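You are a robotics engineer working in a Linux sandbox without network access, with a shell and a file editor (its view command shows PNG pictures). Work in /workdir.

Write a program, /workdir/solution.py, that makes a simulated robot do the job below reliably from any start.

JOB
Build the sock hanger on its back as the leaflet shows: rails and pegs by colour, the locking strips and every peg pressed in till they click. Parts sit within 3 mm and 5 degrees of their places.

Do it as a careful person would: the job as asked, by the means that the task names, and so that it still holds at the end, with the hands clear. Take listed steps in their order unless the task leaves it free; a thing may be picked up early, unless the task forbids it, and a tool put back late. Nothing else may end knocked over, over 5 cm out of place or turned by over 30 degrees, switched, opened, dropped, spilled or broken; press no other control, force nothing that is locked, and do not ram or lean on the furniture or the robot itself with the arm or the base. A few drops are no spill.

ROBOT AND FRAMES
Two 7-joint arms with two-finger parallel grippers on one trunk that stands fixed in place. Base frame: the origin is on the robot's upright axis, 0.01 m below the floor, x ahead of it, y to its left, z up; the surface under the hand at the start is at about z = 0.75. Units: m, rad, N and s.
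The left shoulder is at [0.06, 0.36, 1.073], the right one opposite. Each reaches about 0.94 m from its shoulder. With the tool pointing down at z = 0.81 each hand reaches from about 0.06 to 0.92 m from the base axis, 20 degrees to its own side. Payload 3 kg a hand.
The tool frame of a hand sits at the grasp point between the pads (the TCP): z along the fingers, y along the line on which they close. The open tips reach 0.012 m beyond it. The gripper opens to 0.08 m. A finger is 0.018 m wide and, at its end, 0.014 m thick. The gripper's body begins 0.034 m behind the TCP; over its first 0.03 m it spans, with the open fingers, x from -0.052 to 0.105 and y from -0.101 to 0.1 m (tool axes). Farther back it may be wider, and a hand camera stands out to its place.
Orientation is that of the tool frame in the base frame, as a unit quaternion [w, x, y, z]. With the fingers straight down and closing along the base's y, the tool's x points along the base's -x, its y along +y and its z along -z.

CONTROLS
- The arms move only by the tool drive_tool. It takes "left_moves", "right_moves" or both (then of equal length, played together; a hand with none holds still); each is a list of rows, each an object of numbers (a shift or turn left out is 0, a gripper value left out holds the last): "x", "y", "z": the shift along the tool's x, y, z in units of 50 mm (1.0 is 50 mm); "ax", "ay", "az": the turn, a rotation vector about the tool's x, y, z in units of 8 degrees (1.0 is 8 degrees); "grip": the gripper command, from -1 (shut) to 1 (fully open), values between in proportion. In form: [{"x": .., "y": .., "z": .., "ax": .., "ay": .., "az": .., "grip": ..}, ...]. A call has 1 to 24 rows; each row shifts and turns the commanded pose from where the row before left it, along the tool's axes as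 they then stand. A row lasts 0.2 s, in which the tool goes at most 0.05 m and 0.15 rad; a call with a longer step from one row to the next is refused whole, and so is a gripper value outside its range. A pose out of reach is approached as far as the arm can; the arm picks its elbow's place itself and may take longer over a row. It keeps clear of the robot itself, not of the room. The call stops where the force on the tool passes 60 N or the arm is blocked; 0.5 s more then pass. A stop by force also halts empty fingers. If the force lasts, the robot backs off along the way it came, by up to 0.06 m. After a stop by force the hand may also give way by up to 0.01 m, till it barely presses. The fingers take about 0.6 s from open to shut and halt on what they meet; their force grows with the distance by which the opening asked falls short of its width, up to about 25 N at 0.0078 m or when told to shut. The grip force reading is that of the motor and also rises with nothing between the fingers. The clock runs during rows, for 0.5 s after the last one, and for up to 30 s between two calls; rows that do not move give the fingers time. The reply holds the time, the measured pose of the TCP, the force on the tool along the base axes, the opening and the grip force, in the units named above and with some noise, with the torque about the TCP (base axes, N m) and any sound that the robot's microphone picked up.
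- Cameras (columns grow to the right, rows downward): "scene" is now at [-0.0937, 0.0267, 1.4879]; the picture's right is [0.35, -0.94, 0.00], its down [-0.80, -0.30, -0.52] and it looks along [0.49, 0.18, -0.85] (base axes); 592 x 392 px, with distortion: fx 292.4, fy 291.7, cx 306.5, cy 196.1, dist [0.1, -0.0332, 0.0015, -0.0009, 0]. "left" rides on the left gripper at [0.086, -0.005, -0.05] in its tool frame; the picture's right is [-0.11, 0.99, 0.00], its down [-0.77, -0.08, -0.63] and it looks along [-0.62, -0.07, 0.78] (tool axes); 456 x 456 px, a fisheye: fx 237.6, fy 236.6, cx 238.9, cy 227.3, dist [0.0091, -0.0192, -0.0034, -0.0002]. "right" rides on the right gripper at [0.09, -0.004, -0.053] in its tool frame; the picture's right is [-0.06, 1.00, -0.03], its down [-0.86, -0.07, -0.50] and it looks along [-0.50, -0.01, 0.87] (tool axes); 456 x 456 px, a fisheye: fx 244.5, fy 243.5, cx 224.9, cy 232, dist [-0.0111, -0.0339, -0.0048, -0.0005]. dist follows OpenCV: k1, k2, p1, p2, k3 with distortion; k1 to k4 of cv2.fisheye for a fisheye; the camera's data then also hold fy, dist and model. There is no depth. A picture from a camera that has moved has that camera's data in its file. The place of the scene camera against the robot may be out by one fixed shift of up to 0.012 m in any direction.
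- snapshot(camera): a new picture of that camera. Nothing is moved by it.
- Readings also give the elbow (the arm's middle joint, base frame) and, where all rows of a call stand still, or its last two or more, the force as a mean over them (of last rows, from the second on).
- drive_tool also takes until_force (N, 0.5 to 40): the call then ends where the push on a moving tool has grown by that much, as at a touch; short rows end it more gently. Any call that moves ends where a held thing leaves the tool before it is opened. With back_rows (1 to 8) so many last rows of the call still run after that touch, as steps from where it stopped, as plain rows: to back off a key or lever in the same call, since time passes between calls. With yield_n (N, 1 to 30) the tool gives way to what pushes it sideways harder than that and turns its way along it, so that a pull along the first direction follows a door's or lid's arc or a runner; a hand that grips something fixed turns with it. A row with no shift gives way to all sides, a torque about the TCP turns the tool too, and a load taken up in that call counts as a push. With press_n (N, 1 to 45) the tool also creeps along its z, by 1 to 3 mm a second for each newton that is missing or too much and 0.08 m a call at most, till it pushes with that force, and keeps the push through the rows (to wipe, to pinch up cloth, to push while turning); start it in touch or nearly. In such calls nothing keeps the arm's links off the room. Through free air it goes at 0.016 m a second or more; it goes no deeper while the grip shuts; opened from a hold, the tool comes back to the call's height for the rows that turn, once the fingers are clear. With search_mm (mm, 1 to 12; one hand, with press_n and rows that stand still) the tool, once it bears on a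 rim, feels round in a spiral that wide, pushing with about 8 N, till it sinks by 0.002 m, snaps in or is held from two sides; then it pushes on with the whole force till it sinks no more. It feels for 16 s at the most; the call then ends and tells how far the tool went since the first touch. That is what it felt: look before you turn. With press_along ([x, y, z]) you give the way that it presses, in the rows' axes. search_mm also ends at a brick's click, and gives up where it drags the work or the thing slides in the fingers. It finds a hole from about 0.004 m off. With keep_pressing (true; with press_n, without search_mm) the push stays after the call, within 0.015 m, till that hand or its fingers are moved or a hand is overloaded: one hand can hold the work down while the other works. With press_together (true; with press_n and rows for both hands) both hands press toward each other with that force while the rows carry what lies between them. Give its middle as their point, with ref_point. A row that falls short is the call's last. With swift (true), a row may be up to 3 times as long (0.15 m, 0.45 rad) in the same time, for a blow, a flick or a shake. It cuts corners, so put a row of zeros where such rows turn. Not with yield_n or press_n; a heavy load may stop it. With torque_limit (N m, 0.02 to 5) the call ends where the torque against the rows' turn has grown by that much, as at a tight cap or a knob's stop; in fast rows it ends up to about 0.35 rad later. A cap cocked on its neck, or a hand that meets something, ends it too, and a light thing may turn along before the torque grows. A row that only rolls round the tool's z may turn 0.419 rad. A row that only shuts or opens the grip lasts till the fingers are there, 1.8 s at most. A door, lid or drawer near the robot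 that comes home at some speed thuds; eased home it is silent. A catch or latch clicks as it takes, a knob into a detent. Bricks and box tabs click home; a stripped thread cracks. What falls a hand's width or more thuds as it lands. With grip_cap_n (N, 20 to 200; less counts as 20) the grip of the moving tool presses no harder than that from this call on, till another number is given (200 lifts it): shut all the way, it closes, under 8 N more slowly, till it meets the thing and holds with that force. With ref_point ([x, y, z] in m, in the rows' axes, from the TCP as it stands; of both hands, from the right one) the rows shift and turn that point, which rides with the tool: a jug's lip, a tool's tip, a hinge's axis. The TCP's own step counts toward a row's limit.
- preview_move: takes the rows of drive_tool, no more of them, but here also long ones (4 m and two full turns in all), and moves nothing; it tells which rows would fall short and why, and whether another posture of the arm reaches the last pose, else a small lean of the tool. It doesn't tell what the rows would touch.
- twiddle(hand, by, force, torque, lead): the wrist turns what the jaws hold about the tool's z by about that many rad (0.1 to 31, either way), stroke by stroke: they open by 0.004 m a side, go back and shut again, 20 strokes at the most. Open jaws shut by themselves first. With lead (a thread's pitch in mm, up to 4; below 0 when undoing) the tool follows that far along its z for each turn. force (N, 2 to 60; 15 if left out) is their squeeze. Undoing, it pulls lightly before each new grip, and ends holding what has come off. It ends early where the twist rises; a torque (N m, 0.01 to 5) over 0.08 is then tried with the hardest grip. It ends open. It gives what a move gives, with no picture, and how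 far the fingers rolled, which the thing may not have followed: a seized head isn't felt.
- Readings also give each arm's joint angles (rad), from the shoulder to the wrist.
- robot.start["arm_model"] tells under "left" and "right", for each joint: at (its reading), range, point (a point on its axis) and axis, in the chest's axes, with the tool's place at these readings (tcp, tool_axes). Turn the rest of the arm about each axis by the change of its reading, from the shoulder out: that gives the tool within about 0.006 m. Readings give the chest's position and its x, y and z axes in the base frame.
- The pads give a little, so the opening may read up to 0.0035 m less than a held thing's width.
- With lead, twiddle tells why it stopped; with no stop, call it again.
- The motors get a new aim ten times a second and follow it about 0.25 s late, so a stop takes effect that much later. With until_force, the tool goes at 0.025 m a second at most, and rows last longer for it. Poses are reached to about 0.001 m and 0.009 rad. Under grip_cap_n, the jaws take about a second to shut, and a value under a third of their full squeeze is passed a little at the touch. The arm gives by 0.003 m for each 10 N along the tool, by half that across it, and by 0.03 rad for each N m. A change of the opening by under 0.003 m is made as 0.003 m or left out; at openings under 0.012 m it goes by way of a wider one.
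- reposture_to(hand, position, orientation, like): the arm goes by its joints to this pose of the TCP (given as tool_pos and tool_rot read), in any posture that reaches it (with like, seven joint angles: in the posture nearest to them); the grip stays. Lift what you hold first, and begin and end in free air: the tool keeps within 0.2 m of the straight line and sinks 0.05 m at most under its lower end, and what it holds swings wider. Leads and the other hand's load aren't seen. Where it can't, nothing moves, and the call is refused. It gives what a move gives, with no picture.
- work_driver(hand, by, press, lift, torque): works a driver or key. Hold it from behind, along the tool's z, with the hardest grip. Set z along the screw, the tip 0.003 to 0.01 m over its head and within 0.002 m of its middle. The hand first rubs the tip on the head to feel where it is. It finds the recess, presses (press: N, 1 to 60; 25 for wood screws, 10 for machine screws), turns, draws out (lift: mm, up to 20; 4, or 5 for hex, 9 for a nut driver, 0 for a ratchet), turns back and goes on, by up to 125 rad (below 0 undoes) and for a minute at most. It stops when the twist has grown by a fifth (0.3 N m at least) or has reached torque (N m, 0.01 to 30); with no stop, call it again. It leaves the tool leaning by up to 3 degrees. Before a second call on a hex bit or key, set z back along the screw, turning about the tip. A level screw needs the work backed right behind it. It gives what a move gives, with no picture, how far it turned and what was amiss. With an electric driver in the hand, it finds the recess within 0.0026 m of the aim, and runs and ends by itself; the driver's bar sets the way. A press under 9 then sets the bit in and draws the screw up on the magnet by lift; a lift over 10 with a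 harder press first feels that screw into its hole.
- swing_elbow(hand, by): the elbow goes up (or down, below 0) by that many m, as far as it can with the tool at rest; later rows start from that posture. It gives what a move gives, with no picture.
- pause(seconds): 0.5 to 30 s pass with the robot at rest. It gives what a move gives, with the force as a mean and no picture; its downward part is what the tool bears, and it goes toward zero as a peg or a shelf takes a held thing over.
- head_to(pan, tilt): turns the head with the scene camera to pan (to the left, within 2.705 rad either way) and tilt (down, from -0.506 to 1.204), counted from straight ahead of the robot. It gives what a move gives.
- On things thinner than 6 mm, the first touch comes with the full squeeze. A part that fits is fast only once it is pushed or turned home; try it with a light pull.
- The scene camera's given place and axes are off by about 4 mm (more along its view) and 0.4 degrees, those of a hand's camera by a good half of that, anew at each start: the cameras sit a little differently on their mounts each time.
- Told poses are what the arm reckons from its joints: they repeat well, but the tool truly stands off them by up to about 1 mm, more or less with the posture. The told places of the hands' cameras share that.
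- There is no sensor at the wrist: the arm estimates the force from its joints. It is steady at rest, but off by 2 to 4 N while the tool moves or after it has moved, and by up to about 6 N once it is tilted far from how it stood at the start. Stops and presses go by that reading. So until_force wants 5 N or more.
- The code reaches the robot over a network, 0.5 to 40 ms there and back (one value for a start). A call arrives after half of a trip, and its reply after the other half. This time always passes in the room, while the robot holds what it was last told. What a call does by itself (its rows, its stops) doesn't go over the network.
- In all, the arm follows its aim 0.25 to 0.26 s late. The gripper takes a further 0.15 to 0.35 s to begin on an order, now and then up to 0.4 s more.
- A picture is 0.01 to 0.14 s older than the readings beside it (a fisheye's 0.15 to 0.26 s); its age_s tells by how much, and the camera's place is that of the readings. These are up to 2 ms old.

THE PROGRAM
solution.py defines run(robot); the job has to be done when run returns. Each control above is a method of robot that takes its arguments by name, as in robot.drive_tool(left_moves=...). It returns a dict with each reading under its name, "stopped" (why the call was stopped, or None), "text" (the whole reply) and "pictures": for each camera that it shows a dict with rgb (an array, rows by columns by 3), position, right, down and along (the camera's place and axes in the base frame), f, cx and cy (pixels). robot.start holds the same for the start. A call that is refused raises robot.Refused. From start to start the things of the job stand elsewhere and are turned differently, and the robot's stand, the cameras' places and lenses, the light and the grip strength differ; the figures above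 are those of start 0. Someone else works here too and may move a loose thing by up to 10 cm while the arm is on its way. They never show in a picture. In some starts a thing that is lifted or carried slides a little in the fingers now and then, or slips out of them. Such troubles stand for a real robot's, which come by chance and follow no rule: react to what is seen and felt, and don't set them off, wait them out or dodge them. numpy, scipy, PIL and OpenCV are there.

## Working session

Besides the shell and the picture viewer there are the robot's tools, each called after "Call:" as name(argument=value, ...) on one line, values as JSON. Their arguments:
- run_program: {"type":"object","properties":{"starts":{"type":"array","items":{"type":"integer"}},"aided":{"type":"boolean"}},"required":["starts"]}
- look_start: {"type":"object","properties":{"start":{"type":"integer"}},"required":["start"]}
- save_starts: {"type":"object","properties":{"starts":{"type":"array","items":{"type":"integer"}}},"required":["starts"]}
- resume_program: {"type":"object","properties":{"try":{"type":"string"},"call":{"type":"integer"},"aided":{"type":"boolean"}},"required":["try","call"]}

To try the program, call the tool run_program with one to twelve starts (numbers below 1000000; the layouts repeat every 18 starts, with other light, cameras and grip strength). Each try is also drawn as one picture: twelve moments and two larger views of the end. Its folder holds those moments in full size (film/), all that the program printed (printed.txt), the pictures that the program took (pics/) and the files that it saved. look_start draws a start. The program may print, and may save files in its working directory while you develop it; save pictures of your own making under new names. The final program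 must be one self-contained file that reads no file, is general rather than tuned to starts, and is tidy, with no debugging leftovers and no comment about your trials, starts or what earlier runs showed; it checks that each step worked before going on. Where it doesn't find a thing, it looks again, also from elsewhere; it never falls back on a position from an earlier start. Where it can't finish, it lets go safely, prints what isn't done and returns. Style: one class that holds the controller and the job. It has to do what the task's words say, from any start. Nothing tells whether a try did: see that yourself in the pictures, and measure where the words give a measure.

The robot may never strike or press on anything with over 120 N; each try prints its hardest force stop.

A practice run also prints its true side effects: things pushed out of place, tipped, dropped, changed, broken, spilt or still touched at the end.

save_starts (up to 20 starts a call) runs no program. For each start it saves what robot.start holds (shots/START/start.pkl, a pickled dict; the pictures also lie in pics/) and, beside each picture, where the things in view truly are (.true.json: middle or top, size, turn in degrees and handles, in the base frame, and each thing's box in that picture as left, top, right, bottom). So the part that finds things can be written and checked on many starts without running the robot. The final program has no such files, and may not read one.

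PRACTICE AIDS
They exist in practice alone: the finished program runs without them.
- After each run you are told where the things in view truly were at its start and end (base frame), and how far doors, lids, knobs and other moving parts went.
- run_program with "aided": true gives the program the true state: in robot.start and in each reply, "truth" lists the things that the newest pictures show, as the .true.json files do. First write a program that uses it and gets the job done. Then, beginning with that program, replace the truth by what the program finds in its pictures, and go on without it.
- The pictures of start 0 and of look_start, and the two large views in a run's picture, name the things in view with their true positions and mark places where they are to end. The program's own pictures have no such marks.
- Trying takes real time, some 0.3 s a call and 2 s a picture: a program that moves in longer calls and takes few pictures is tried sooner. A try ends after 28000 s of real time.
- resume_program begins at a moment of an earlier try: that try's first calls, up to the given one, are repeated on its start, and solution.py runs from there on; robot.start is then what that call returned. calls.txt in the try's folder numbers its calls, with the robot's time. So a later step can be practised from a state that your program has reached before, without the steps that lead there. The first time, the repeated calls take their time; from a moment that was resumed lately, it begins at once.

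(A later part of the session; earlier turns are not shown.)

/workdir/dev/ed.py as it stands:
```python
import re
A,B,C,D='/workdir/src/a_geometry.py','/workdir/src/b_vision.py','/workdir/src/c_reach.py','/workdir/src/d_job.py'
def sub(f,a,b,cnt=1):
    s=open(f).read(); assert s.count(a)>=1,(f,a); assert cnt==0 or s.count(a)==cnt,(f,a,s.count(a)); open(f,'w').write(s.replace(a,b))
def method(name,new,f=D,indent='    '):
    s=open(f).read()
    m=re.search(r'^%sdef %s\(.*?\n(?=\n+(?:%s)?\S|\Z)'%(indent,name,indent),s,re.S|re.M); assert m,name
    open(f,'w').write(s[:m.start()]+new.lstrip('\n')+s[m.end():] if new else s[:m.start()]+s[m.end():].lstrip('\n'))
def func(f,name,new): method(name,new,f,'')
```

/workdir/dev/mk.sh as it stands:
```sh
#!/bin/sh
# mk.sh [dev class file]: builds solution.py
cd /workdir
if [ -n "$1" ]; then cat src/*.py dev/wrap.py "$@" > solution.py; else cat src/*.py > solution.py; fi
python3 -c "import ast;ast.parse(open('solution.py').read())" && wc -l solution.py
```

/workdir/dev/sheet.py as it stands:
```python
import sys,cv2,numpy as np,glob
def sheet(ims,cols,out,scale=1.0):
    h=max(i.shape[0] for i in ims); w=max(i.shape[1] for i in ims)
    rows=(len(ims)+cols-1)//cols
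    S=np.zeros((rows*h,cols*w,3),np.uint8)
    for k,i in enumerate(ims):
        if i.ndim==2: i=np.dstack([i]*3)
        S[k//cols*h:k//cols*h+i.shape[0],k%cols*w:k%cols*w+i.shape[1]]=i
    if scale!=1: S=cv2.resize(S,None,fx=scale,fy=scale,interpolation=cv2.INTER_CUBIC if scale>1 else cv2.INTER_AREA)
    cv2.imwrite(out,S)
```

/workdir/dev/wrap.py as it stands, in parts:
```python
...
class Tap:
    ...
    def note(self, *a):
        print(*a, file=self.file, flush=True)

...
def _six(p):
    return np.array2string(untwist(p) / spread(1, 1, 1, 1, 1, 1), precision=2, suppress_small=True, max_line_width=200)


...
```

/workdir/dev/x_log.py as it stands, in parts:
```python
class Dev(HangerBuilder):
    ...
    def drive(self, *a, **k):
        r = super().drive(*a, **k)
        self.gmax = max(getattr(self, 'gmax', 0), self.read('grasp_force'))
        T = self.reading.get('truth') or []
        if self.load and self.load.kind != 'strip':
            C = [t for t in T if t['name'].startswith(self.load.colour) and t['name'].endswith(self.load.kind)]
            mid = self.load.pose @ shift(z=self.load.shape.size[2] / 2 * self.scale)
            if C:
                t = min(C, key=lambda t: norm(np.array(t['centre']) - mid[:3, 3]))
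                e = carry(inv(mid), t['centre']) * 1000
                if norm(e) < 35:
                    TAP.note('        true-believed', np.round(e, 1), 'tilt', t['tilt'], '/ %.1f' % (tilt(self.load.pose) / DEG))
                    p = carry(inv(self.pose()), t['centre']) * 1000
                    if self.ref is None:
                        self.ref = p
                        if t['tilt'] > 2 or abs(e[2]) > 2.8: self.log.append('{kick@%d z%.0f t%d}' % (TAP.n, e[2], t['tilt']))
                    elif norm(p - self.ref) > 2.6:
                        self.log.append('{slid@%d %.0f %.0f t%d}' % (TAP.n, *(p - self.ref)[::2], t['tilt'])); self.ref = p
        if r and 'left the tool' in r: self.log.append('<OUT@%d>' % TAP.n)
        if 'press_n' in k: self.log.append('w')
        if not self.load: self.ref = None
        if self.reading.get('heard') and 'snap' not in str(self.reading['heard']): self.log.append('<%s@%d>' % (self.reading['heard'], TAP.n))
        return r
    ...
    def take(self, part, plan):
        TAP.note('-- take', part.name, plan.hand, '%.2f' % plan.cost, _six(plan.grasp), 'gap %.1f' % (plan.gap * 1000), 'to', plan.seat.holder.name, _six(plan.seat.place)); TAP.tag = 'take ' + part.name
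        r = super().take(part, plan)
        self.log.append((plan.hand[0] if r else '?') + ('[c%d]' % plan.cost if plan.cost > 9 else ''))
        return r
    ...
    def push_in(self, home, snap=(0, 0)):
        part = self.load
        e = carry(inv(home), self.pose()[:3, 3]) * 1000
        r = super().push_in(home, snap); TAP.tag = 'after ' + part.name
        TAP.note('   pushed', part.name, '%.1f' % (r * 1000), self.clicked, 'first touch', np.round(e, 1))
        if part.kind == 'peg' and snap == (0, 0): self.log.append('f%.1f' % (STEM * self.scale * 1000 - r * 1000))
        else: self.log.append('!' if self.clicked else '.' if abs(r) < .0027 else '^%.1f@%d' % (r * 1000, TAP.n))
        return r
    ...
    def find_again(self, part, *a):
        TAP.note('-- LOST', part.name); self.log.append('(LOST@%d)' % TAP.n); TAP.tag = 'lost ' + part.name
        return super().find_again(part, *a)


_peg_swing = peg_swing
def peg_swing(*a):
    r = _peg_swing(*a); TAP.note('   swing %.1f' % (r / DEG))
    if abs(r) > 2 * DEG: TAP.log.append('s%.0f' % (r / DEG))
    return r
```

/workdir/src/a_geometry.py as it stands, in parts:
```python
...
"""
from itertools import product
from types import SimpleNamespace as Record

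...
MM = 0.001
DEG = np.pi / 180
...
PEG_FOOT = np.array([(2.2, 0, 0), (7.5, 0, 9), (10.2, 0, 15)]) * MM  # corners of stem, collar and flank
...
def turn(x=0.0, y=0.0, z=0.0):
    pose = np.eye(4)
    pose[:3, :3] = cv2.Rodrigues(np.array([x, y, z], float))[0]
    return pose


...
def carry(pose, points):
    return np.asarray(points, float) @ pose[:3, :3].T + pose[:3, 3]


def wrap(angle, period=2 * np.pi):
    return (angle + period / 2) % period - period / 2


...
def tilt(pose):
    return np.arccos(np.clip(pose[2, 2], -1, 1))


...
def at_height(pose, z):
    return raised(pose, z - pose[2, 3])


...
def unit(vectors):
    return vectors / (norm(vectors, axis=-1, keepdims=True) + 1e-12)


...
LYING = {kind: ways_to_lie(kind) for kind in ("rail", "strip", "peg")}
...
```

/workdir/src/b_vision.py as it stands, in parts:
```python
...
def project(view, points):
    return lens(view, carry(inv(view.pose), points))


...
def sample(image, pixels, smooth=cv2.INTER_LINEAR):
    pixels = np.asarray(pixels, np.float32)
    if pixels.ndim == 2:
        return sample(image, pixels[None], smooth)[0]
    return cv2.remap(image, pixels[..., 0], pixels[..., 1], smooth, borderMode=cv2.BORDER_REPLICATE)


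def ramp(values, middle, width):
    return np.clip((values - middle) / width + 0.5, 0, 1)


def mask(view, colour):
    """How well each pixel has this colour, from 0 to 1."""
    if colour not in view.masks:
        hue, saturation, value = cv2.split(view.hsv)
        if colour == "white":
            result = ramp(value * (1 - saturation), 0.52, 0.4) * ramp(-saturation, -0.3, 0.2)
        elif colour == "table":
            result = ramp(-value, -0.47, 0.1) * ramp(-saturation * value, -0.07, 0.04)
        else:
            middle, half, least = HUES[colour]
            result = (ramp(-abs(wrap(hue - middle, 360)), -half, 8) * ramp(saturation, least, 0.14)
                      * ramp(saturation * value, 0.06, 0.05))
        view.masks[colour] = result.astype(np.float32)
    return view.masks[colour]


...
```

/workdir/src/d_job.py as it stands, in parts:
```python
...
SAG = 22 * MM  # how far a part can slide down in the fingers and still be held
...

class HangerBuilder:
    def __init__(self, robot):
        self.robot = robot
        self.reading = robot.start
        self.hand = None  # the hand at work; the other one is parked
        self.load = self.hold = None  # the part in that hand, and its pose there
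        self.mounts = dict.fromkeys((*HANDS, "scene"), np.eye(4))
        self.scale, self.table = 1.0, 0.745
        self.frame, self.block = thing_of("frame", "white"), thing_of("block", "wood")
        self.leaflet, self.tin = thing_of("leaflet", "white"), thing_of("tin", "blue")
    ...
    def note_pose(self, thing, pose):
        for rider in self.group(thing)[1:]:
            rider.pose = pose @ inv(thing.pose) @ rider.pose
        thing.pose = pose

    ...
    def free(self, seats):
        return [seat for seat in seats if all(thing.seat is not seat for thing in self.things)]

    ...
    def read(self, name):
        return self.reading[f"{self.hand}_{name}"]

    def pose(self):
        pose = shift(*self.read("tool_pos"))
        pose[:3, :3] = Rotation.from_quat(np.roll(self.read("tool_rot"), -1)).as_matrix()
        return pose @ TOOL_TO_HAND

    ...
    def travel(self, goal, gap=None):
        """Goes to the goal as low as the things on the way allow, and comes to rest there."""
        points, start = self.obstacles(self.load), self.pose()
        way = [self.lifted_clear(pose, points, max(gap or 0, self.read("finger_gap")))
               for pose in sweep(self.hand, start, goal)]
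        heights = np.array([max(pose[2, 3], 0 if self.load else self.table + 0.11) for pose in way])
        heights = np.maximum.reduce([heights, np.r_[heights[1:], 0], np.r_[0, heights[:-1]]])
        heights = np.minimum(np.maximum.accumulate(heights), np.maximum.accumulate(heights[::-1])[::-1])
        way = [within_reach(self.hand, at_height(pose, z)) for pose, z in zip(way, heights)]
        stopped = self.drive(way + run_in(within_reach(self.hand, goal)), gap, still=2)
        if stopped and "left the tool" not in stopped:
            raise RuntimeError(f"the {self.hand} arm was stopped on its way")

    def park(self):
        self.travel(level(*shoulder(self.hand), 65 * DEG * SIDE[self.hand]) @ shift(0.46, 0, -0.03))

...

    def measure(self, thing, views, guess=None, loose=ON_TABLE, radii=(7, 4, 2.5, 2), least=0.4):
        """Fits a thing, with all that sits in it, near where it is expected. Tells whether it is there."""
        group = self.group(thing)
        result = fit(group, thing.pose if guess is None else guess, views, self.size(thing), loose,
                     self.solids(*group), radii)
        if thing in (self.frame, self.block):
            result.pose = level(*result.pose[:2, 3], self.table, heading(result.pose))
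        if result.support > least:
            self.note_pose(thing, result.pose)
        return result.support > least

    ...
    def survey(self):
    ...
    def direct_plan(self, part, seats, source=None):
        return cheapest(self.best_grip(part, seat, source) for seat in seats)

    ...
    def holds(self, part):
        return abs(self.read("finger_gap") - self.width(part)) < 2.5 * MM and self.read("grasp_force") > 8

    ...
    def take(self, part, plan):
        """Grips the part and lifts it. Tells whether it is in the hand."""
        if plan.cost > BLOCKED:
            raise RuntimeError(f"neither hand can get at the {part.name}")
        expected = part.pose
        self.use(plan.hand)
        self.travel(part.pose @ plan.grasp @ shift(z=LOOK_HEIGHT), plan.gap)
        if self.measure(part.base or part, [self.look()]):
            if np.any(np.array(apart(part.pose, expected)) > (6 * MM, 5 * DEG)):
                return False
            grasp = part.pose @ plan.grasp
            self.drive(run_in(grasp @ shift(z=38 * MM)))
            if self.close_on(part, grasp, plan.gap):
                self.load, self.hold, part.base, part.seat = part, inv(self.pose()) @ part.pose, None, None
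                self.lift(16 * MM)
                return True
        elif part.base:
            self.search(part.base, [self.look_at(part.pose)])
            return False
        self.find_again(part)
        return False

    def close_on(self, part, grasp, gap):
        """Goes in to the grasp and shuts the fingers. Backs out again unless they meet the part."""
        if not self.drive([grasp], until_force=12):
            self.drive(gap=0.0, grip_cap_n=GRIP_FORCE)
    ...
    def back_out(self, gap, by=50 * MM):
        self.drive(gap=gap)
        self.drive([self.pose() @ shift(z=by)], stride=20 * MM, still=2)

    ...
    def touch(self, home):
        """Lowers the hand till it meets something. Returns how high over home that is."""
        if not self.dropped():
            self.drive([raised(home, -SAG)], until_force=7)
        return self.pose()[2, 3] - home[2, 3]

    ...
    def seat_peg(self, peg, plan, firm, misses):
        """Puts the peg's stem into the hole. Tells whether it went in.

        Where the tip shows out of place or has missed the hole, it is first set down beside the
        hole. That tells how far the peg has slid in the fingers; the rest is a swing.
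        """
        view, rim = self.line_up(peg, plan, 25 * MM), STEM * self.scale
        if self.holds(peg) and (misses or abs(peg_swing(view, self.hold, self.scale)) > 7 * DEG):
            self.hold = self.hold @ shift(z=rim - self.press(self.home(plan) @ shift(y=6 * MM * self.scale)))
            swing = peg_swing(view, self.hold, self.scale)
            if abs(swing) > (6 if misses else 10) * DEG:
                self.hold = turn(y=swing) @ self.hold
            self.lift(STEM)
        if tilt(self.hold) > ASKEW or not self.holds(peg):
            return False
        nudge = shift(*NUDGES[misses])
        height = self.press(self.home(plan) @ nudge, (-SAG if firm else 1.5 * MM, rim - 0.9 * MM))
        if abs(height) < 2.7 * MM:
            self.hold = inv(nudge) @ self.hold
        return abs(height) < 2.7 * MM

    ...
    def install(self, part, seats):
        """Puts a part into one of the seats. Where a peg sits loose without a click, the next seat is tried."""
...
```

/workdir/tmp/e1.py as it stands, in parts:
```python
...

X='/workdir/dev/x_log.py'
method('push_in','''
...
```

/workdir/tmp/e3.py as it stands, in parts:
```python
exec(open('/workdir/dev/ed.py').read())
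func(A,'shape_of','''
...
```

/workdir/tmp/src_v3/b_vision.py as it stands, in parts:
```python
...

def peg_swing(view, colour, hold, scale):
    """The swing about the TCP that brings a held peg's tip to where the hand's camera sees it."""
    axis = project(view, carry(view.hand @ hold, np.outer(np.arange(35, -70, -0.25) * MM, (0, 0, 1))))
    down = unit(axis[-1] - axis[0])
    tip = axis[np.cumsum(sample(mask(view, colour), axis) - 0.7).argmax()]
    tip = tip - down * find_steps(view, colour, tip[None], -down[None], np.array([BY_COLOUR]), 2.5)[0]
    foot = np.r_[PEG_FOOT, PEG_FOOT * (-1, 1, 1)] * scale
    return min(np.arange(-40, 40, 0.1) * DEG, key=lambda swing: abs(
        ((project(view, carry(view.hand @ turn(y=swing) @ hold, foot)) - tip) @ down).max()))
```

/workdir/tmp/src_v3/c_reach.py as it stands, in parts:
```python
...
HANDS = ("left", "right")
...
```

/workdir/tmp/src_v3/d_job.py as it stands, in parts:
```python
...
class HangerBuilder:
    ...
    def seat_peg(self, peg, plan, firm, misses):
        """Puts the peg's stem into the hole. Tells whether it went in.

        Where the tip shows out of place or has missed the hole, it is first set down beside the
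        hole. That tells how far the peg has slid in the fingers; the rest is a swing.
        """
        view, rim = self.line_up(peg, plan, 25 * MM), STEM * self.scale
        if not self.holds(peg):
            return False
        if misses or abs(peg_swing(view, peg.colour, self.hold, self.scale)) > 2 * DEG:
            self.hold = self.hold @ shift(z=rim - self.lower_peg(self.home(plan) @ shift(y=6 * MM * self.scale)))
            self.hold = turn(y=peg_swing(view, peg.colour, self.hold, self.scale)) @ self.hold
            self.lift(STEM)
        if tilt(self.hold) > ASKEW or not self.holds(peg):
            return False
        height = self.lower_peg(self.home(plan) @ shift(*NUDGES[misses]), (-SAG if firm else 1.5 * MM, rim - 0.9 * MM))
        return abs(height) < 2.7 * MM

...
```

```bash
cd /workdir && cat > tmp/z2.py <<'EOF'
exec(open('/workdir/dev/vt.py').read())
rows=pickle.load(open('/workdir/tmp/tips.pkl','rb'))
def sw(view, colour, hold, scale, mode):
    axis = project(view, carry(view.hand @ hold, np.outer(np.arange(45, -70, -0.25) * MM, (0, 0, 1))))
    hue, saturation, _ = sample(view.hsv, axis, cv2.INTER_NEAREST).T
    hue = wrap(hue - hue[0], 360)
    alike = (abs(hue - np.median(hue[:80])) < 11) & (saturation > 0.6 * np.median(saturation[:80]))
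    m=sample(mask(view,colour),axis)
    a={0:m,1:alike*1.,2:np.maximum(m,alike)}[mode]
    tip, down = axis[np.cumsum(a - 0.6).argmax()], unit(axis[-1] - axis[0])
    foot = np.r_[PEG_FOOT, PEG_FOOT * (-1, 1, 1)] * scale
    return min(np.arange(-40, 40, 0.25) * DEG, key=lambda swing: abs(
        ((project(view, carry(view.hand @ turn(y=swing) @ hold, foot)) - tip) @ down).max()))
for mode in (0,2):
    last=None
    for run,v,c,hold,sc,s,tb in rows:
        if run!=last: print('\n',run[-2:],end=' ');last=run
        print('%s%s%.0f'%(c[0],v.cam[0],sw(v,c,hold,sc,mode)/DEG),end=' ')
    print()
EOF
python3 tmp/z2.py
```

```text
 71 bl-1 bl-0 bl0 yl1 yl-2 yr0 gr-1 gr0 gr-1 pr0 pr1 pr0 
 55 bl-2 br-2 br-4 yr-5 yr-3 yr-3 gr-4 gr-4 gr-4 pr-1 pr-0 pr-2 
 57 br-1 br-2 br1 yr-3 yr-1 yr-2 gr-2 gr-2 gr-2 pr-1 pr-2 pr-1 
 58 br-4 br-2 br-2 yr-2 yr-1 yr-2 gr-2 gr-2 gr-2 pr-3 pr-1 
 59 bl-2 br-2 br-2 yr0 yr-0 yr0 gr-2 gr-2 gr0 pr-1 pr2 pr1 
 60 bl-0 bl-1 bl-1 yl0 yl-2 yl-2 
 61 bl0 bl-2 br-2 bl0 yl-1 yl-2 yr-2 gr-1 gl-2 gr-2 gr-0 pr-2 pr3 pr0 
 62 br-7 br-6 br-4 yr-4 yr-5 yr-4 gr-5 gr-3 gr-4 pr-3 pr-2 pr-1 

 71 bl-1 bl-0 bl0 yl1 yl-0 yr0 gr-1 gr0 gr-1 pr0 pr1 pr0 
 55 bl-2 br-2 br-4 yr-2 yr-2 yr-1 gr-4 gr-4 gr-4 pr-1 pr-0 pr-1 
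 57 br-1 br-2 br1 yr-0 yr0 yr-1 gr-2 gr-2 gr-2 pr-1 pr-2 pr-1 
 58 br-4 br-1 br-2 yr0 yr-1 yr-1 gr-2 gr-2 gr-0 pr-2 pr-1 
 59 bl-2 br-1 br-2 yr0 yr-0 yr1 gr-2 gr-2 gr0 pr-1 pr2 pr2 
 60 bl-0 bl-1 bl-1 yl0 yl0 yl-2 
 61 bl0 bl-2 br-2 bl0 yl-0 yl1 yr-2 gr-1 gl-2 gr-2 gr-0 pr-2 pr4 pr2 
 62 br-7 br-6 br-4 yr-4 yr-3 yr-3 gr-5 gr-3 gr-4 pr-3 pr-2 pr-1 
```

```bash
cd /workdir && cp -r src tmp/src_v4 && cat > tmp/e4.py <<'EOF'
exec(open('/workdir/dev/ed.py').read())
func(B,'peg_swing','''
def peg_swing(view, colour, hold, scale):
    """Roughly the swing about the TCP that brings a held peg's tip to where the hand's camera sees it."""
    axis = project(view, carry(view.hand @ hold, np.outer(np.arange(45, -70, -0.25) * MM, (0, 0, 1))))
    hue, saturation, _ = sample(view.hsv, axis, cv2.INTER_NEAREST).T
    hue = wrap(hue - hue[0], 360)
    alike = (abs(hue - np.median(hue[:80])) < 11) & (saturation > 0.6 * np.median(saturation[:80]))
    tip = axis[np.cumsum(np.maximum(alike, sample(mask(view, colour), axis)) - 0.6).argmax()]
    foot, down = np.r_[PEG_FOOT, PEG_FOOT * (-1, 1, 1)] * scale, unit(axis[-1] - axis[0])
    return min(np.arange(-40, 40, 0.25) * DEG, key=lambda swing: abs(
        ((project(view, carry(view.hand @ turn(y=swing) @ hold, foot)) - tip) @ down).max()))
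''')
sub(D,'peg_swing(view, self.hold','peg_swing(view, peg.colour, self.hold',2)
sub(B,'''        elif colour == "table":
            result = ramp(-value, -0.47, 0.1) * ramp(-saturation * value, -0.07, 0.04)
''','')
sub(D,'''        self.find_again(part)
        return False

    def close_on''','''        self.find_again(part)
        if part.seat and norm((part.pose - expected)[:2, 3]) < 6 * MM and abs(part.pose[:3, 0] @ expected[:3, 0]) > 0.9:
            part.pose = part.pose @ turn(z=np.pi / 2)  # the peg is in its place, so it stands crosswise
        return False

    def close_on''')
sub(D,', radii=(7, 4, 2.5, 2), least=0.4):',', radii=(7, 4, 2.5, 2)):')
sub(D,'''        if result.support > least:
            self.note_pose(thing, result.pose)
        return result.support > least''','''        if result.support > 0.4:
            self.note_pose(thing, result.pose)
        return result.support > 0.4''')
EOF
python3 tmp/e4.py
python3 - <<'EOF'
f='/workdir/dev/x_log.py'
s=open(f).read()
s=s.replace("'to', plan.seat.holder.name, _six(plan.seat.place))","'to', plan.seat and plan.seat.name)")
s=s.replace("""        part = self.load
        e = carry""","""        part = self.load or Record(name='fingers', kind='none')
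        e = carry""")
s=s.replace("""if self.load and self.load.kind != 'strip':""","""if self.load and self.load.kind != 'strip' and not self.load.shape.righted:""")
s=s.replace("""        return super().find_again(part, *a)
""","""        super().find_again(part, *a)
        face = 'seat' if part.seat else [s is part.shape for s in LYING[part.kind]].index(True)
        TAP.note('   found', face, _six(part.pose)); self.log.append('(face %s t%.0f z%.0f)' % (face, tilt(part.pose) / DEG, (part.pose[2, 3] - self.table) * 1000))
    def hand_over(self, part):
        TAP.note('-- hand over', part.name)
        r = super().hand_over(part); self.log.append('H' if r else '(hand over failed@%d)' % TAP.n)
        return r
    def set_down(self, part):
        TAP.note('-- set down', part.name); self.log.append('(down@%d)' % TAP.n)
        return super().set_down(part)
    def press_home(self, part):
        TAP.note('-- press home', part.name); self.log.append('P')
        return super().press_home(part)
""")
open(f,'w').write(s)
EOF
sh dev/mk.sh dev/x_log.py
```

```text
1526 solution.py
```

```bash
cd /workdir && cat > tmp/e5.py <<'EOF'
exec(open('/workdir/dev/ed.py').read())
method('build','''
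    def next_part(self, step):
        """The part of this step that is easiest to put in, and the seats that it may take."""
        choices = [(part, [seat for seat in self.free(step) if (seat.kind, seat.colour) == (part.kind, part.colour)])
                   for part in self.things if not part.done]
        return min((choice for choice in choices if choice[1]), key=lambda choice: self.direct_plan(*choice).cost)

    def withdraw(self):
        """Lays down what is still held and takes both hands clear of the work."""
        if self.load and self.holds(self.load):
            with suppress(Stuck, self.robot.Refused):
                self.set_down(self.load)
        for self.hand in sorted(HANDS, key=lambda hand: hand != self.hand):
            with suppress(Stuck, self.robot.Refused):
                if self.load:
                    self.touch(at_height(self.pose(), self.table + SAG))
                    self.load = None
                    self.back_out(self.read("finger_gap") + 8 * MM)
                if self.pose()[2, 3] < self.table + 0.25:
                    self.park()

    def build(self):
        try:
            self.survey()
            for step in self.steps:
                while self.free(step):
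                    self.install(*self.next_part(step))
            print("The sock hanger is built.")
        except (Stuck, self.robot.Refused) as trouble:
            missing = [f"a {seat.colour} {seat.kind}" for step in self.steps for seat in step
                       if not any(part.done and part.seat is seat for part in self.things)]
            print(f"Stopped: {trouble}. Not put in: {', '.join(missing) or 'all parts'}.")
        self.withdraw()
''')
sub(D,'RuntimeError','Stuck',0)
sub(D,'''class HangerBuilder:
''','''class Stuck(Exception):
    """The job can't go on."""


class HangerBuilder:
''')
sub(A,'from itertools import product\n','from contextlib import suppress\nfrom itertools import product\n')
EOF
python3 tmp/e5.py; sed -i 's/class Stuck(Exception):/class Stuck(Exception):/' src/d_job.py; sh dev/mk.sh dev/x_log.py
```

```text
1555 solution.py
```

Call:
run_program(starts=[64,65,67,68,58,76], aided=true)

```text
start 64: the program ran to its end; ended at 721 s after 461 calls; force stops 0; side effects: none; picture: runs/025_start64/film.png
truly, at the start (base frame, m): hanger frame middle [0.597, 0.147, 0.745], turned -71.0 degrees; blue rail middle [0.527, 0.451, 0.739], turned -84.0 degrees; yellow rail middle [0.695, 0.55, 0.739], turned -171.0 degrees; green rail middle [0.554, 0.317, 0.739], turned 98.0 degrees; pink rail middle [0.632, 0.378, 0.739], turned -99.0 degrees; blue swivel peg middle [0.519, -0.25, 0.773], turned -171.0 degrees; blue swivel peg middle [0.518, -0.203, 0.773], turned -59.0 degrees; blue swivel peg middle [0.568, -0.154, 0.773], turned 169.0 degrees; yellow swivel peg middle [0.462, -0.11, 0.773], turned -75.0 degrees; yellow swivel peg middle [0.571, -0.248, 0.773], turned 16.0 degrees; yellow swivel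 peg middle [0.515, -0.108, 0.773], turned -82.0 degrees; green swivel peg middle [0.516, -0.155, 0.773], turned -17.0 degrees; green swivel peg middle [0.567, -0.106, 0.773], turned -66.0 degrees; green swivel peg middle [0.467, -0.252, 0.773], turned 169.0 degrees; pink swivel peg middle [0.464, -0.157, 0.773], turned 98.0 degrees; pink swivel peg middle [0.465, -0.204, 0.773], turned -145.0 degrees
truly, at the end (base frame, m): hanger frame middle [0.598, 0.143, 0.745], turned -70.0 degrees; blue rail middle [0.563, 0.24, 0.747], turned -70.0 degrees; yellow rail middle [0.586, 0.175, 0.747], turned -70.0 degrees; green rail middle [0.609, 0.111, 0.747], turned 110.0 degrees; pink rail middle [0.632, 0.047, 0.747], turned -70.0 degrees; blue swivel peg middle [0.516, 0.223, 0.778], turned -70.0 degrees; blue swivel peg middle [0.563, 0.24, 0.778], turned -71.0 degrees; blue swivel peg middle [0.609, 0.256, 0.779], turned -71.0 degrees; yellow swivel peg middle [0.539, 0.159, 0.779], turned -71.0 degrees; yellow swivel peg middle [0.586, 0.175, 0.778], turned 109.0 degrees; yellow swivel peg middle [0.632, 0.192, 0.778], turned -70.0 degrees; green swivel peg middle [0.655, 0.128, 0.778], turned 109.0 degrees; green swivel peg middle [0.609, 0.111, 0.779], turned -70.0 degrees; green swivel peg middle [0.563, 0.094, 0.778], turned -70.0 degrees; pink swivel peg middle [0.585, 0.03, 0.778], turned 109.0 degrees; pink swivel peg middle [0.631, 0.047, 0.778], turned -70.0 degrees
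The sock hanger is built.
s0.947 G28  gRlw. bRl. pRlw. yRlw{slid@121 1 -4 t4}{slid@122 -1 4 t0}w. oSl! oSl(h -0 1 p-0)w.P! bPls-2.s-2.s-3! bPl! bPls-2! yPr! yPr! yP{kick@302 z-15 t0}ls20f-15.9! gPls-3! gPl.! gPls-4! pPls-5! pPl! pPl! tilts

start 65: the program ran to its end; ended at 716 s after 493 calls; force stops 0; side effects: none; picture: runs/025_start65/film.png
truly, at the start (base frame, m): hanger frame middle [0.578, 0.101, 0.746], turned -76.0 degrees; blue rail middle [0.542, 0.551, 0.739], turned 90.0 degrees; yellow rail middle [0.448, 0.275, 0.739], turned -87.0 degrees; green rail middle [0.593, 0.33, 0.739], turned -96.0 degrees; pink rail middle [0.501, 0.385, 0.739], turned 80.0 degrees; blue swivel peg middle [0.748, -0.209, 0.774], turned -163.0 degrees; blue swivel peg middle [0.753, -0.305, 0.774], turned 125.0 degrees; blue swivel peg middle [0.693, -0.164, 0.774], turned 111.0 degrees; yellow swivel peg middle [0.7, -0.308, 0.774], turned 63.0 degrees; yellow swivel peg middle [0.64, -0.167, 0.774], turned -56.0 degrees; yellow swivel peg middle [0.643, -0.215, 0.774], turned 70.0 degrees; green swivel peg middle [0.751, -0.257, 0.774], turned -126.0 degrees; green swivel peg middle [0.745, -0.161, 0.774], turned 177.0 degrees; green swivel peg middle [0.695, -0.212, 0.774], turned 26.0 degrees; pink swivel peg middle [0.698, -0.26, 0.774], turned 21.0 degrees; pink swivel peg middle [0.645, -0.263, 0.774], turned 56.0 degrees
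truly, at the end (base frame, m): hanger frame middle [0.573, 0.097, 0.746], turned -76.0 degrees; blue rail middle [0.549, 0.197, 0.747], turned 104.0 degrees; yellow rail middle [0.565, 0.13, 0.747], turned -76.0 degrees; green rail middle [0.581, 0.063, 0.747], turned -76.0 degrees; pink rail middle [0.597, -0.004, 0.747], turned 104.0 degrees; blue swivel peg middle [0.597, 0.209, 0.779], turned -76.0 degrees; blue swivel peg middle [0.549, 0.197, 0.779], turned 103.0 degrees; blue swivel peg middle [0.5, 0.186, 0.779], turned -76.0 degrees; yellow swivel peg middle [0.517, 0.119, 0.779], turned 103.0 degrees; yellow swivel peg middle [0.565, 0.13, 0.779], turned -77.0 degrees; yellow swivel peg middle [0.614, 0.142, 0.779], turned 104.0 degrees; green swivel peg middle [0.532, 0.051, 0.779], turned -76.0 degrees; green swivel peg middle [0.581, 0.063, 0.779], turned 104.0 degrees; green swivel peg middle [0.629, 0.075, 0.779], turned 104.0 degrees; pink swivel peg middle [0.645, 0.007, 0.779], turned 104.0 degrees; pink swivel peg middle [0.597, -0.005, 0.779], turned 105.0 degrees
The sock hanger is built.
s0.956 G33  yRl. gRl. bRl. pRl. oSl! oSl.P! bPr! bPr.! bPr! yPr.! yPr.! yPrs-3! gPrs-2..s-2! gPr.! gPrs-4{slid@424 -0 3 t0}! pPr! pPr! pPr{slid@487 -0 4 t0}! tilts

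start 67: the program ran to its end; ended at 744 s after 468 calls; force stops 0; side effects: none; picture: runs/025_start67/film.png
truly, at the start (base frame, m): hanger frame middle [0.566, 0.119, 0.743], turned -84.0 degrees; blue rail middle [0.658, 0.395, 0.737], turned 89.0 degrees; yellow rail middle [0.499, 0.303, 0.737], turned 117.0 degrees; green rail middle [0.402, 0.101, 0.737], turned 2.0 degrees; pink rail middle [0.718, 0.153, 0.737], turned 164.0 degrees; blue swivel peg middle [0.653, -0.112, 0.771], turned 102.0 degrees; blue swivel peg middle [0.644, -0.158, 0.771], turned -97.0 degrees; blue swivel peg middle [0.584, -0.194, 0.771], turned 130.0 degrees; yellow swivel peg middle [0.694, -0.168, 0.771], turned 25.0 degrees; yellow swivel peg middle [0.661, -0.066, 0.771], turned -92.0 degrees; yellow swivel peg middle [0.611, -0.056, 0.771], turned 101.0 degrees; green swivel peg middle [0.686, -0.214, 0.771], turned -55.0 degrees; green swivel peg middle [0.593, -0.148, 0.771], turned 54.0 degrees; green swivel peg middle [0.635, -0.204, 0.771], turned -13.0 degrees; pink swivel peg middle [0.712, -0.075, 0.771], turned -3.0 degrees; pink swivel peg middle [0.602, -0.102, 0.771], turned 30.0 degrees
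truly, at the end (base frame, m): hanger frame middle [0.557, 0.116, 0.743], turned -84.0 degrees; blue rail middle [0.546, 0.218, 0.745], turned 96.0 degrees; yellow rail middle [0.552, 0.15, 0.745], turned 96.0 degrees; green rail middle [0.56, 0.082, 0.745], turned 96.0 degrees; pink rail middle [0.567, 0.015, 0.745], turned -84.0 degrees; blue swivel peg middle [0.594, 0.223, 0.776], turned 96.0 degrees; blue swivel peg middle [0.546, 0.218, 0.777], turned -84.0 degrees; blue swivel peg middle [0.497, 0.212, 0.776], turned 96.0 degrees; yellow swivel peg middle [0.601, 0.155, 0.776], turned 97.0 degrees; yellow swivel peg middle [0.552, 0.15, 0.776], turned -84.0 degrees; yellow swivel peg middle [0.504, 0.145, 0.776], turned 97.0 degrees; green swivel peg middle [0.608, 0.088, 0.776], turned -84.0 degrees; green swivel peg middle [0.56, 0.082, 0.776], turned 96.0 degrees; green swivel peg middle [0.511, 0.077, 0.776], turned -83.0 degrees; pink swivel peg middle [0.519, 0.01, 0.776], turned -84.0 degrees; pink swivel peg middle [0.567, 0.015, 0.776], turned 96.0 degrees
The sock hanger is built.
s0.939 G35  yR(LOST@48)(face 0 t1 z-1)?l. gRl. bRl. pRl{slid@126 -1 3 t4}{slid@128 0 -3 t0}w. oSl! oSl! bP{kick@169 z-14 t0}ls16f-12.6.ls-4.s-4! bPl.! bPl! yPl.! yPl.! yPr! gPr! gPrs2.! gPr! pPr.! pPr.! pPr! tilts

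start 68: the program ran to its end; ended at 730 s after 474 calls; force stops 0; side effects: none; picture: runs/025_start68/film.png
truly, at the start (base frame, m): hanger frame middle [0.631, 0.245, 0.761], turned -89.0 degrees; blue rail middle [0.669, 0.488, 0.754], turned -83.0 degrees; yellow rail middle [0.655, 0.44, 0.754], turned -88.0 degrees; green rail middle [0.563, 0.692, 0.754], turned -100.0 degrees; pink rail middle [0.48, 0.257, 0.754], turned 10.0 degrees; blue swivel peg middle [0.606, -0.1, 0.791], turned -166.0 degrees; blue swivel peg middle [0.516, -0.173, 0.791], turned -13.0 degrees; blue swivel peg middle [0.639, -0.168, 0.791], turned 119.0 degrees; yellow swivel peg middle [0.676, -0.073, 0.791], turned -25.0 degrees; yellow swivel peg middle [0.573, -0.032, 0.791], turned -153.0 degrees; yellow swivel peg middle [0.625, -0.053, 0.791], turned 173.0 degrees; green swivel peg middle [0.587, -0.147, 0.791], turned 70.0 degrees; green swivel peg middle [0.62, -0.215, 0.791], turned -15.0 degrees; green swivel peg middle [0.535, -0.126, 0.791], turned 101.0 degrees; pink swivel peg middle [0.568, -0.194, 0.791], turned 130.0 degrees; pink swivel peg middle [0.657, -0.121, 0.791], turned -17.0 degrees
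truly, at the end (base frame, m): hanger frame middle [0.63, 0.244, 0.761], turned -89.0 degrees; blue rail middle [0.627, 0.353, 0.763], turned -89.0 degrees; yellow rail middle [0.629, 0.28, 0.763], turned -89.0 degrees; green rail middle [0.63, 0.208, 0.763], turned -89.0 degrees; pink rail middle [0.632, 0.134, 0.763], turned 91.0 degrees; blue swivel peg middle [0.575, 0.352, 0.797], turned -88.0 degrees; blue swivel peg middle [0.627, 0.353, 0.797], turned 91.0 degrees; blue swivel peg middle [0.68, 0.354, 0.798], turned 91.0 degrees; yellow swivel peg middle [0.576, 0.279, 0.796], turned 90.0 degrees; yellow swivel peg middle [0.629, 0.28, 0.796], turned -89.0 degrees; yellow swivel peg middle [0.682, 0.281, 0.797], turned -89.0 degrees; green swivel peg middle [0.578, 0.207, 0.796], turned 90.0 degrees; green swivel peg middle [0.63, 0.208, 0.796], turned -89.0 degrees; green swivel peg middle [0.683, 0.209, 0.796], turned 91.0 degrees; pink swivel peg middle [0.686, 0.136, 0.797], turned -89.0 degrees; pink swivel peg middle [0.634, 0.135, 0.797], turned 92.0 degrees
The sock hanger is built.
s1.011 G35  yRl. gRl. bRl. pRl. oSl! oSl! bPls-3.s-2.s-3! bPls-2.s-3! bPl! yPl.{slid@264 -1 3 t0}! yPl! yPl! gPl! gPr.l{slid@368 0 4 t0}! gPl{slid@392 1 4 t0}! pPl! pPl{slid@424 3 1 t4}.! pP{kick@448 z-17 t0}ls18f-17.0! tilts 3,

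start 58: the program ran to its end; ended at 927 s after 634 calls; force stops 0; side effects: none; picture: runs/025_start58/film.png
truly, at the start (base frame, m): hanger frame middle [0.512, -0.148, 0.747], turned -109.0 degrees; blue rail middle [0.538, 0.12, 0.74], turned -113.0 degrees; yellow rail middle [0.663, 0.331, 0.74], turned -74.0 degrees; green rail middle [0.646, -0.009, 0.74], turned 75.0 degrees; pink rail middle [0.55, 0.195, 0.74], turned 66.0 degrees; blue swivel peg middle [0.474, -0.432, 0.775], turned -124.0 degrees; blue swivel peg middle [0.483, -0.361, 0.775], turned -28.0 degrees; blue swivel peg middle [0.465, -0.503, 0.775], turned -1.0 degrees; yellow swivel peg middle [0.514, -0.405, 0.775], turned 140.0 degrees; yellow swivel peg middle [0.365, -0.444, 0.775], turned 111.0 degrees; yellow swivel peg middle [0.435, -0.46, 0.775], turned 14.0 degrees; green swivel peg middle [0.444, -0.389, 0.775], turned -114.0 degrees; green swivel peg middle [0.544, -0.448, 0.775], turned 139.0 degrees; green swivel peg middle [0.404, -0.416, 0.775], turned 12.0 degrees; pink swivel peg middle [0.425, -0.531, 0.775], turned -73.0 degrees; pink swivel peg middle [0.505, -0.476, 0.775], turned 121.0 degrees
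truly, at the end (base frame, m): hanger frame middle [0.495, -0.125, 0.747], turned -110.0 degrees; blue rail middle [0.53, -0.027, 0.748], turned -110.0 degrees; yellow rail middle [0.507, -0.092, 0.748], turned -110.0 degrees; green rail middle [0.484, -0.158, 0.748], turned 70.0 degrees; pink rail middle [0.46, -0.224, 0.748], turned 70.0 degrees; blue swivel peg middle [0.483, -0.01, 0.78], turned -111.0 degrees; blue swivel peg middle [0.53, -0.027, 0.78], turned -111.0 degrees; blue swivel peg middle [0.577, -0.044, 0.78], turned 70.0 degrees; yellow swivel peg middle [0.46, -0.075, 0.78], turned 70.0 degrees; yellow swivel peg middle [0.507, -0.092, 0.78], turned 71.0 degrees; yellow swivel peg middle [0.554, -0.109, 0.78], turned 70.0 degrees; green swivel peg middle [0.531, -0.175, 0.78], turned -110.0 degrees; green swivel peg middle [0.484, -0.158, 0.781], turned 70.0 degrees; green swivel peg middle [0.437, -0.141, 0.78], turned 70.0 degrees; pink swivel peg middle [0.507, -0.241, 0.78], turned -110.0 degrees; pink swivel peg middle [0.46, -0.224, 0.781], turned 70.0 degrees
The sock hanger is built.
s0.963 G34  yRl. gRl. bRl. pRl. oSl.P! oSr.P! bPr.! bPr! bPr! yPr.s2.^5.0@301(search white frame@306)f1.9s40(down@314)(LOST@318)(face 1 t3 z3)lHs-2^3.4@357f5.2s3^8.5@372f0.1s2^8.4@388f-0.0s3! yPr.! yPr! gPr.s3.! gPr! gPr! pPr..! pPr! pPr! tilts

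start 76: the program ran to its end; ended at 685 s after 473 calls; force stops 0; side effects: none; picture: runs/025_start76/film.png
truly, at the start (base frame, m): hanger frame middle [0.512, -0.148, 0.747], turned -109.0 degrees; blue rail middle [0.538, 0.12, 0.74], turned -113.0 degrees; yellow rail middle [0.663, 0.331, 0.74], turned -74.0 degrees; green rail middle [0.646, -0.01, 0.74], turned 75.0 degrees; pink rail middle [0.55, 0.195, 0.74], turned 66.0 degrees; blue swivel peg middle [0.474, -0.432, 0.775], turned -124.0 degrees; blue swivel peg middle [0.483, -0.361, 0.775], turned -28.0 degrees; blue swivel peg middle [0.465, -0.503, 0.775], turned -1.0 degrees; yellow swivel peg middle [0.514, -0.405, 0.775], turned 140.0 degrees; yellow swivel peg middle [0.365, -0.444, 0.775], turned 111.0 degrees; yellow swivel peg middle [0.435, -0.46, 0.775], turned 14.0 degrees; green swivel peg middle [0.444, -0.389, 0.775], turned -114.0 degrees; green swivel peg middle [0.544, -0.448, 0.775], turned 139.0 degrees; green swivel peg middle [0.404, -0.416, 0.775], turned 12.0 degrees; pink swivel peg middle [0.425, -0.531, 0.775], turned -73.0 degrees; pink swivel peg middle [0.505, -0.476, 0.775], turned 121.0 degrees
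truly, at the end (base frame, m): hanger frame middle [0.511, -0.15, 0.747], turned -108.0 degrees; blue rail middle [0.543, -0.051, 0.748], turned -108.0 degrees; yellow rail middle [0.521, -0.117, 0.748], turned -108.0 degrees; green rail middle [0.501, -0.183, 0.748], turned 72.0 degrees; pink rail middle [0.479, -0.25, 0.748], turned 72.0 degrees; blue swivel peg middle [0.495, -0.036, 0.78], turned -109.0 degrees; blue swivel peg middle [0.543, -0.051, 0.78], turned -109.0 degrees; blue swivel peg middle [0.591, -0.067, 0.78], turned 72.0 degrees; yellow swivel peg middle [0.473, -0.102, 0.781], turned 72.0 degrees; yellow swivel peg middle [0.521, -0.117, 0.78], turned 72.0 degrees; yellow swivel peg middle [0.569, -0.132, 0.78], turned 72.0 degrees; green swivel peg middle [0.548, -0.198, 0.78], turned -108.0 degrees; green swivel peg middle [0.501, -0.183, 0.78], turned 72.0 degrees; green swivel peg middle [0.453, -0.168, 0.78], turned 72.0 degrees; pink swivel peg middle [0.527, -0.265, 0.78], turned -108.0 degrees; pink swivel peg middle [0.48, -0.25, 0.78], turned 72.0 degrees
The sock hanger is built.
s0.962 G33  yRl. gRl. bRl. pRl(h -0 -1 p1). oSl.P! oSrw.P! bPr.! bPrs-2! bPrs-2! yPr..! yPr! yPr! gPr! gPr.! gPr! pPrs30f-22.2! pPr! pPr^5.9@450f0.7! tilts
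```

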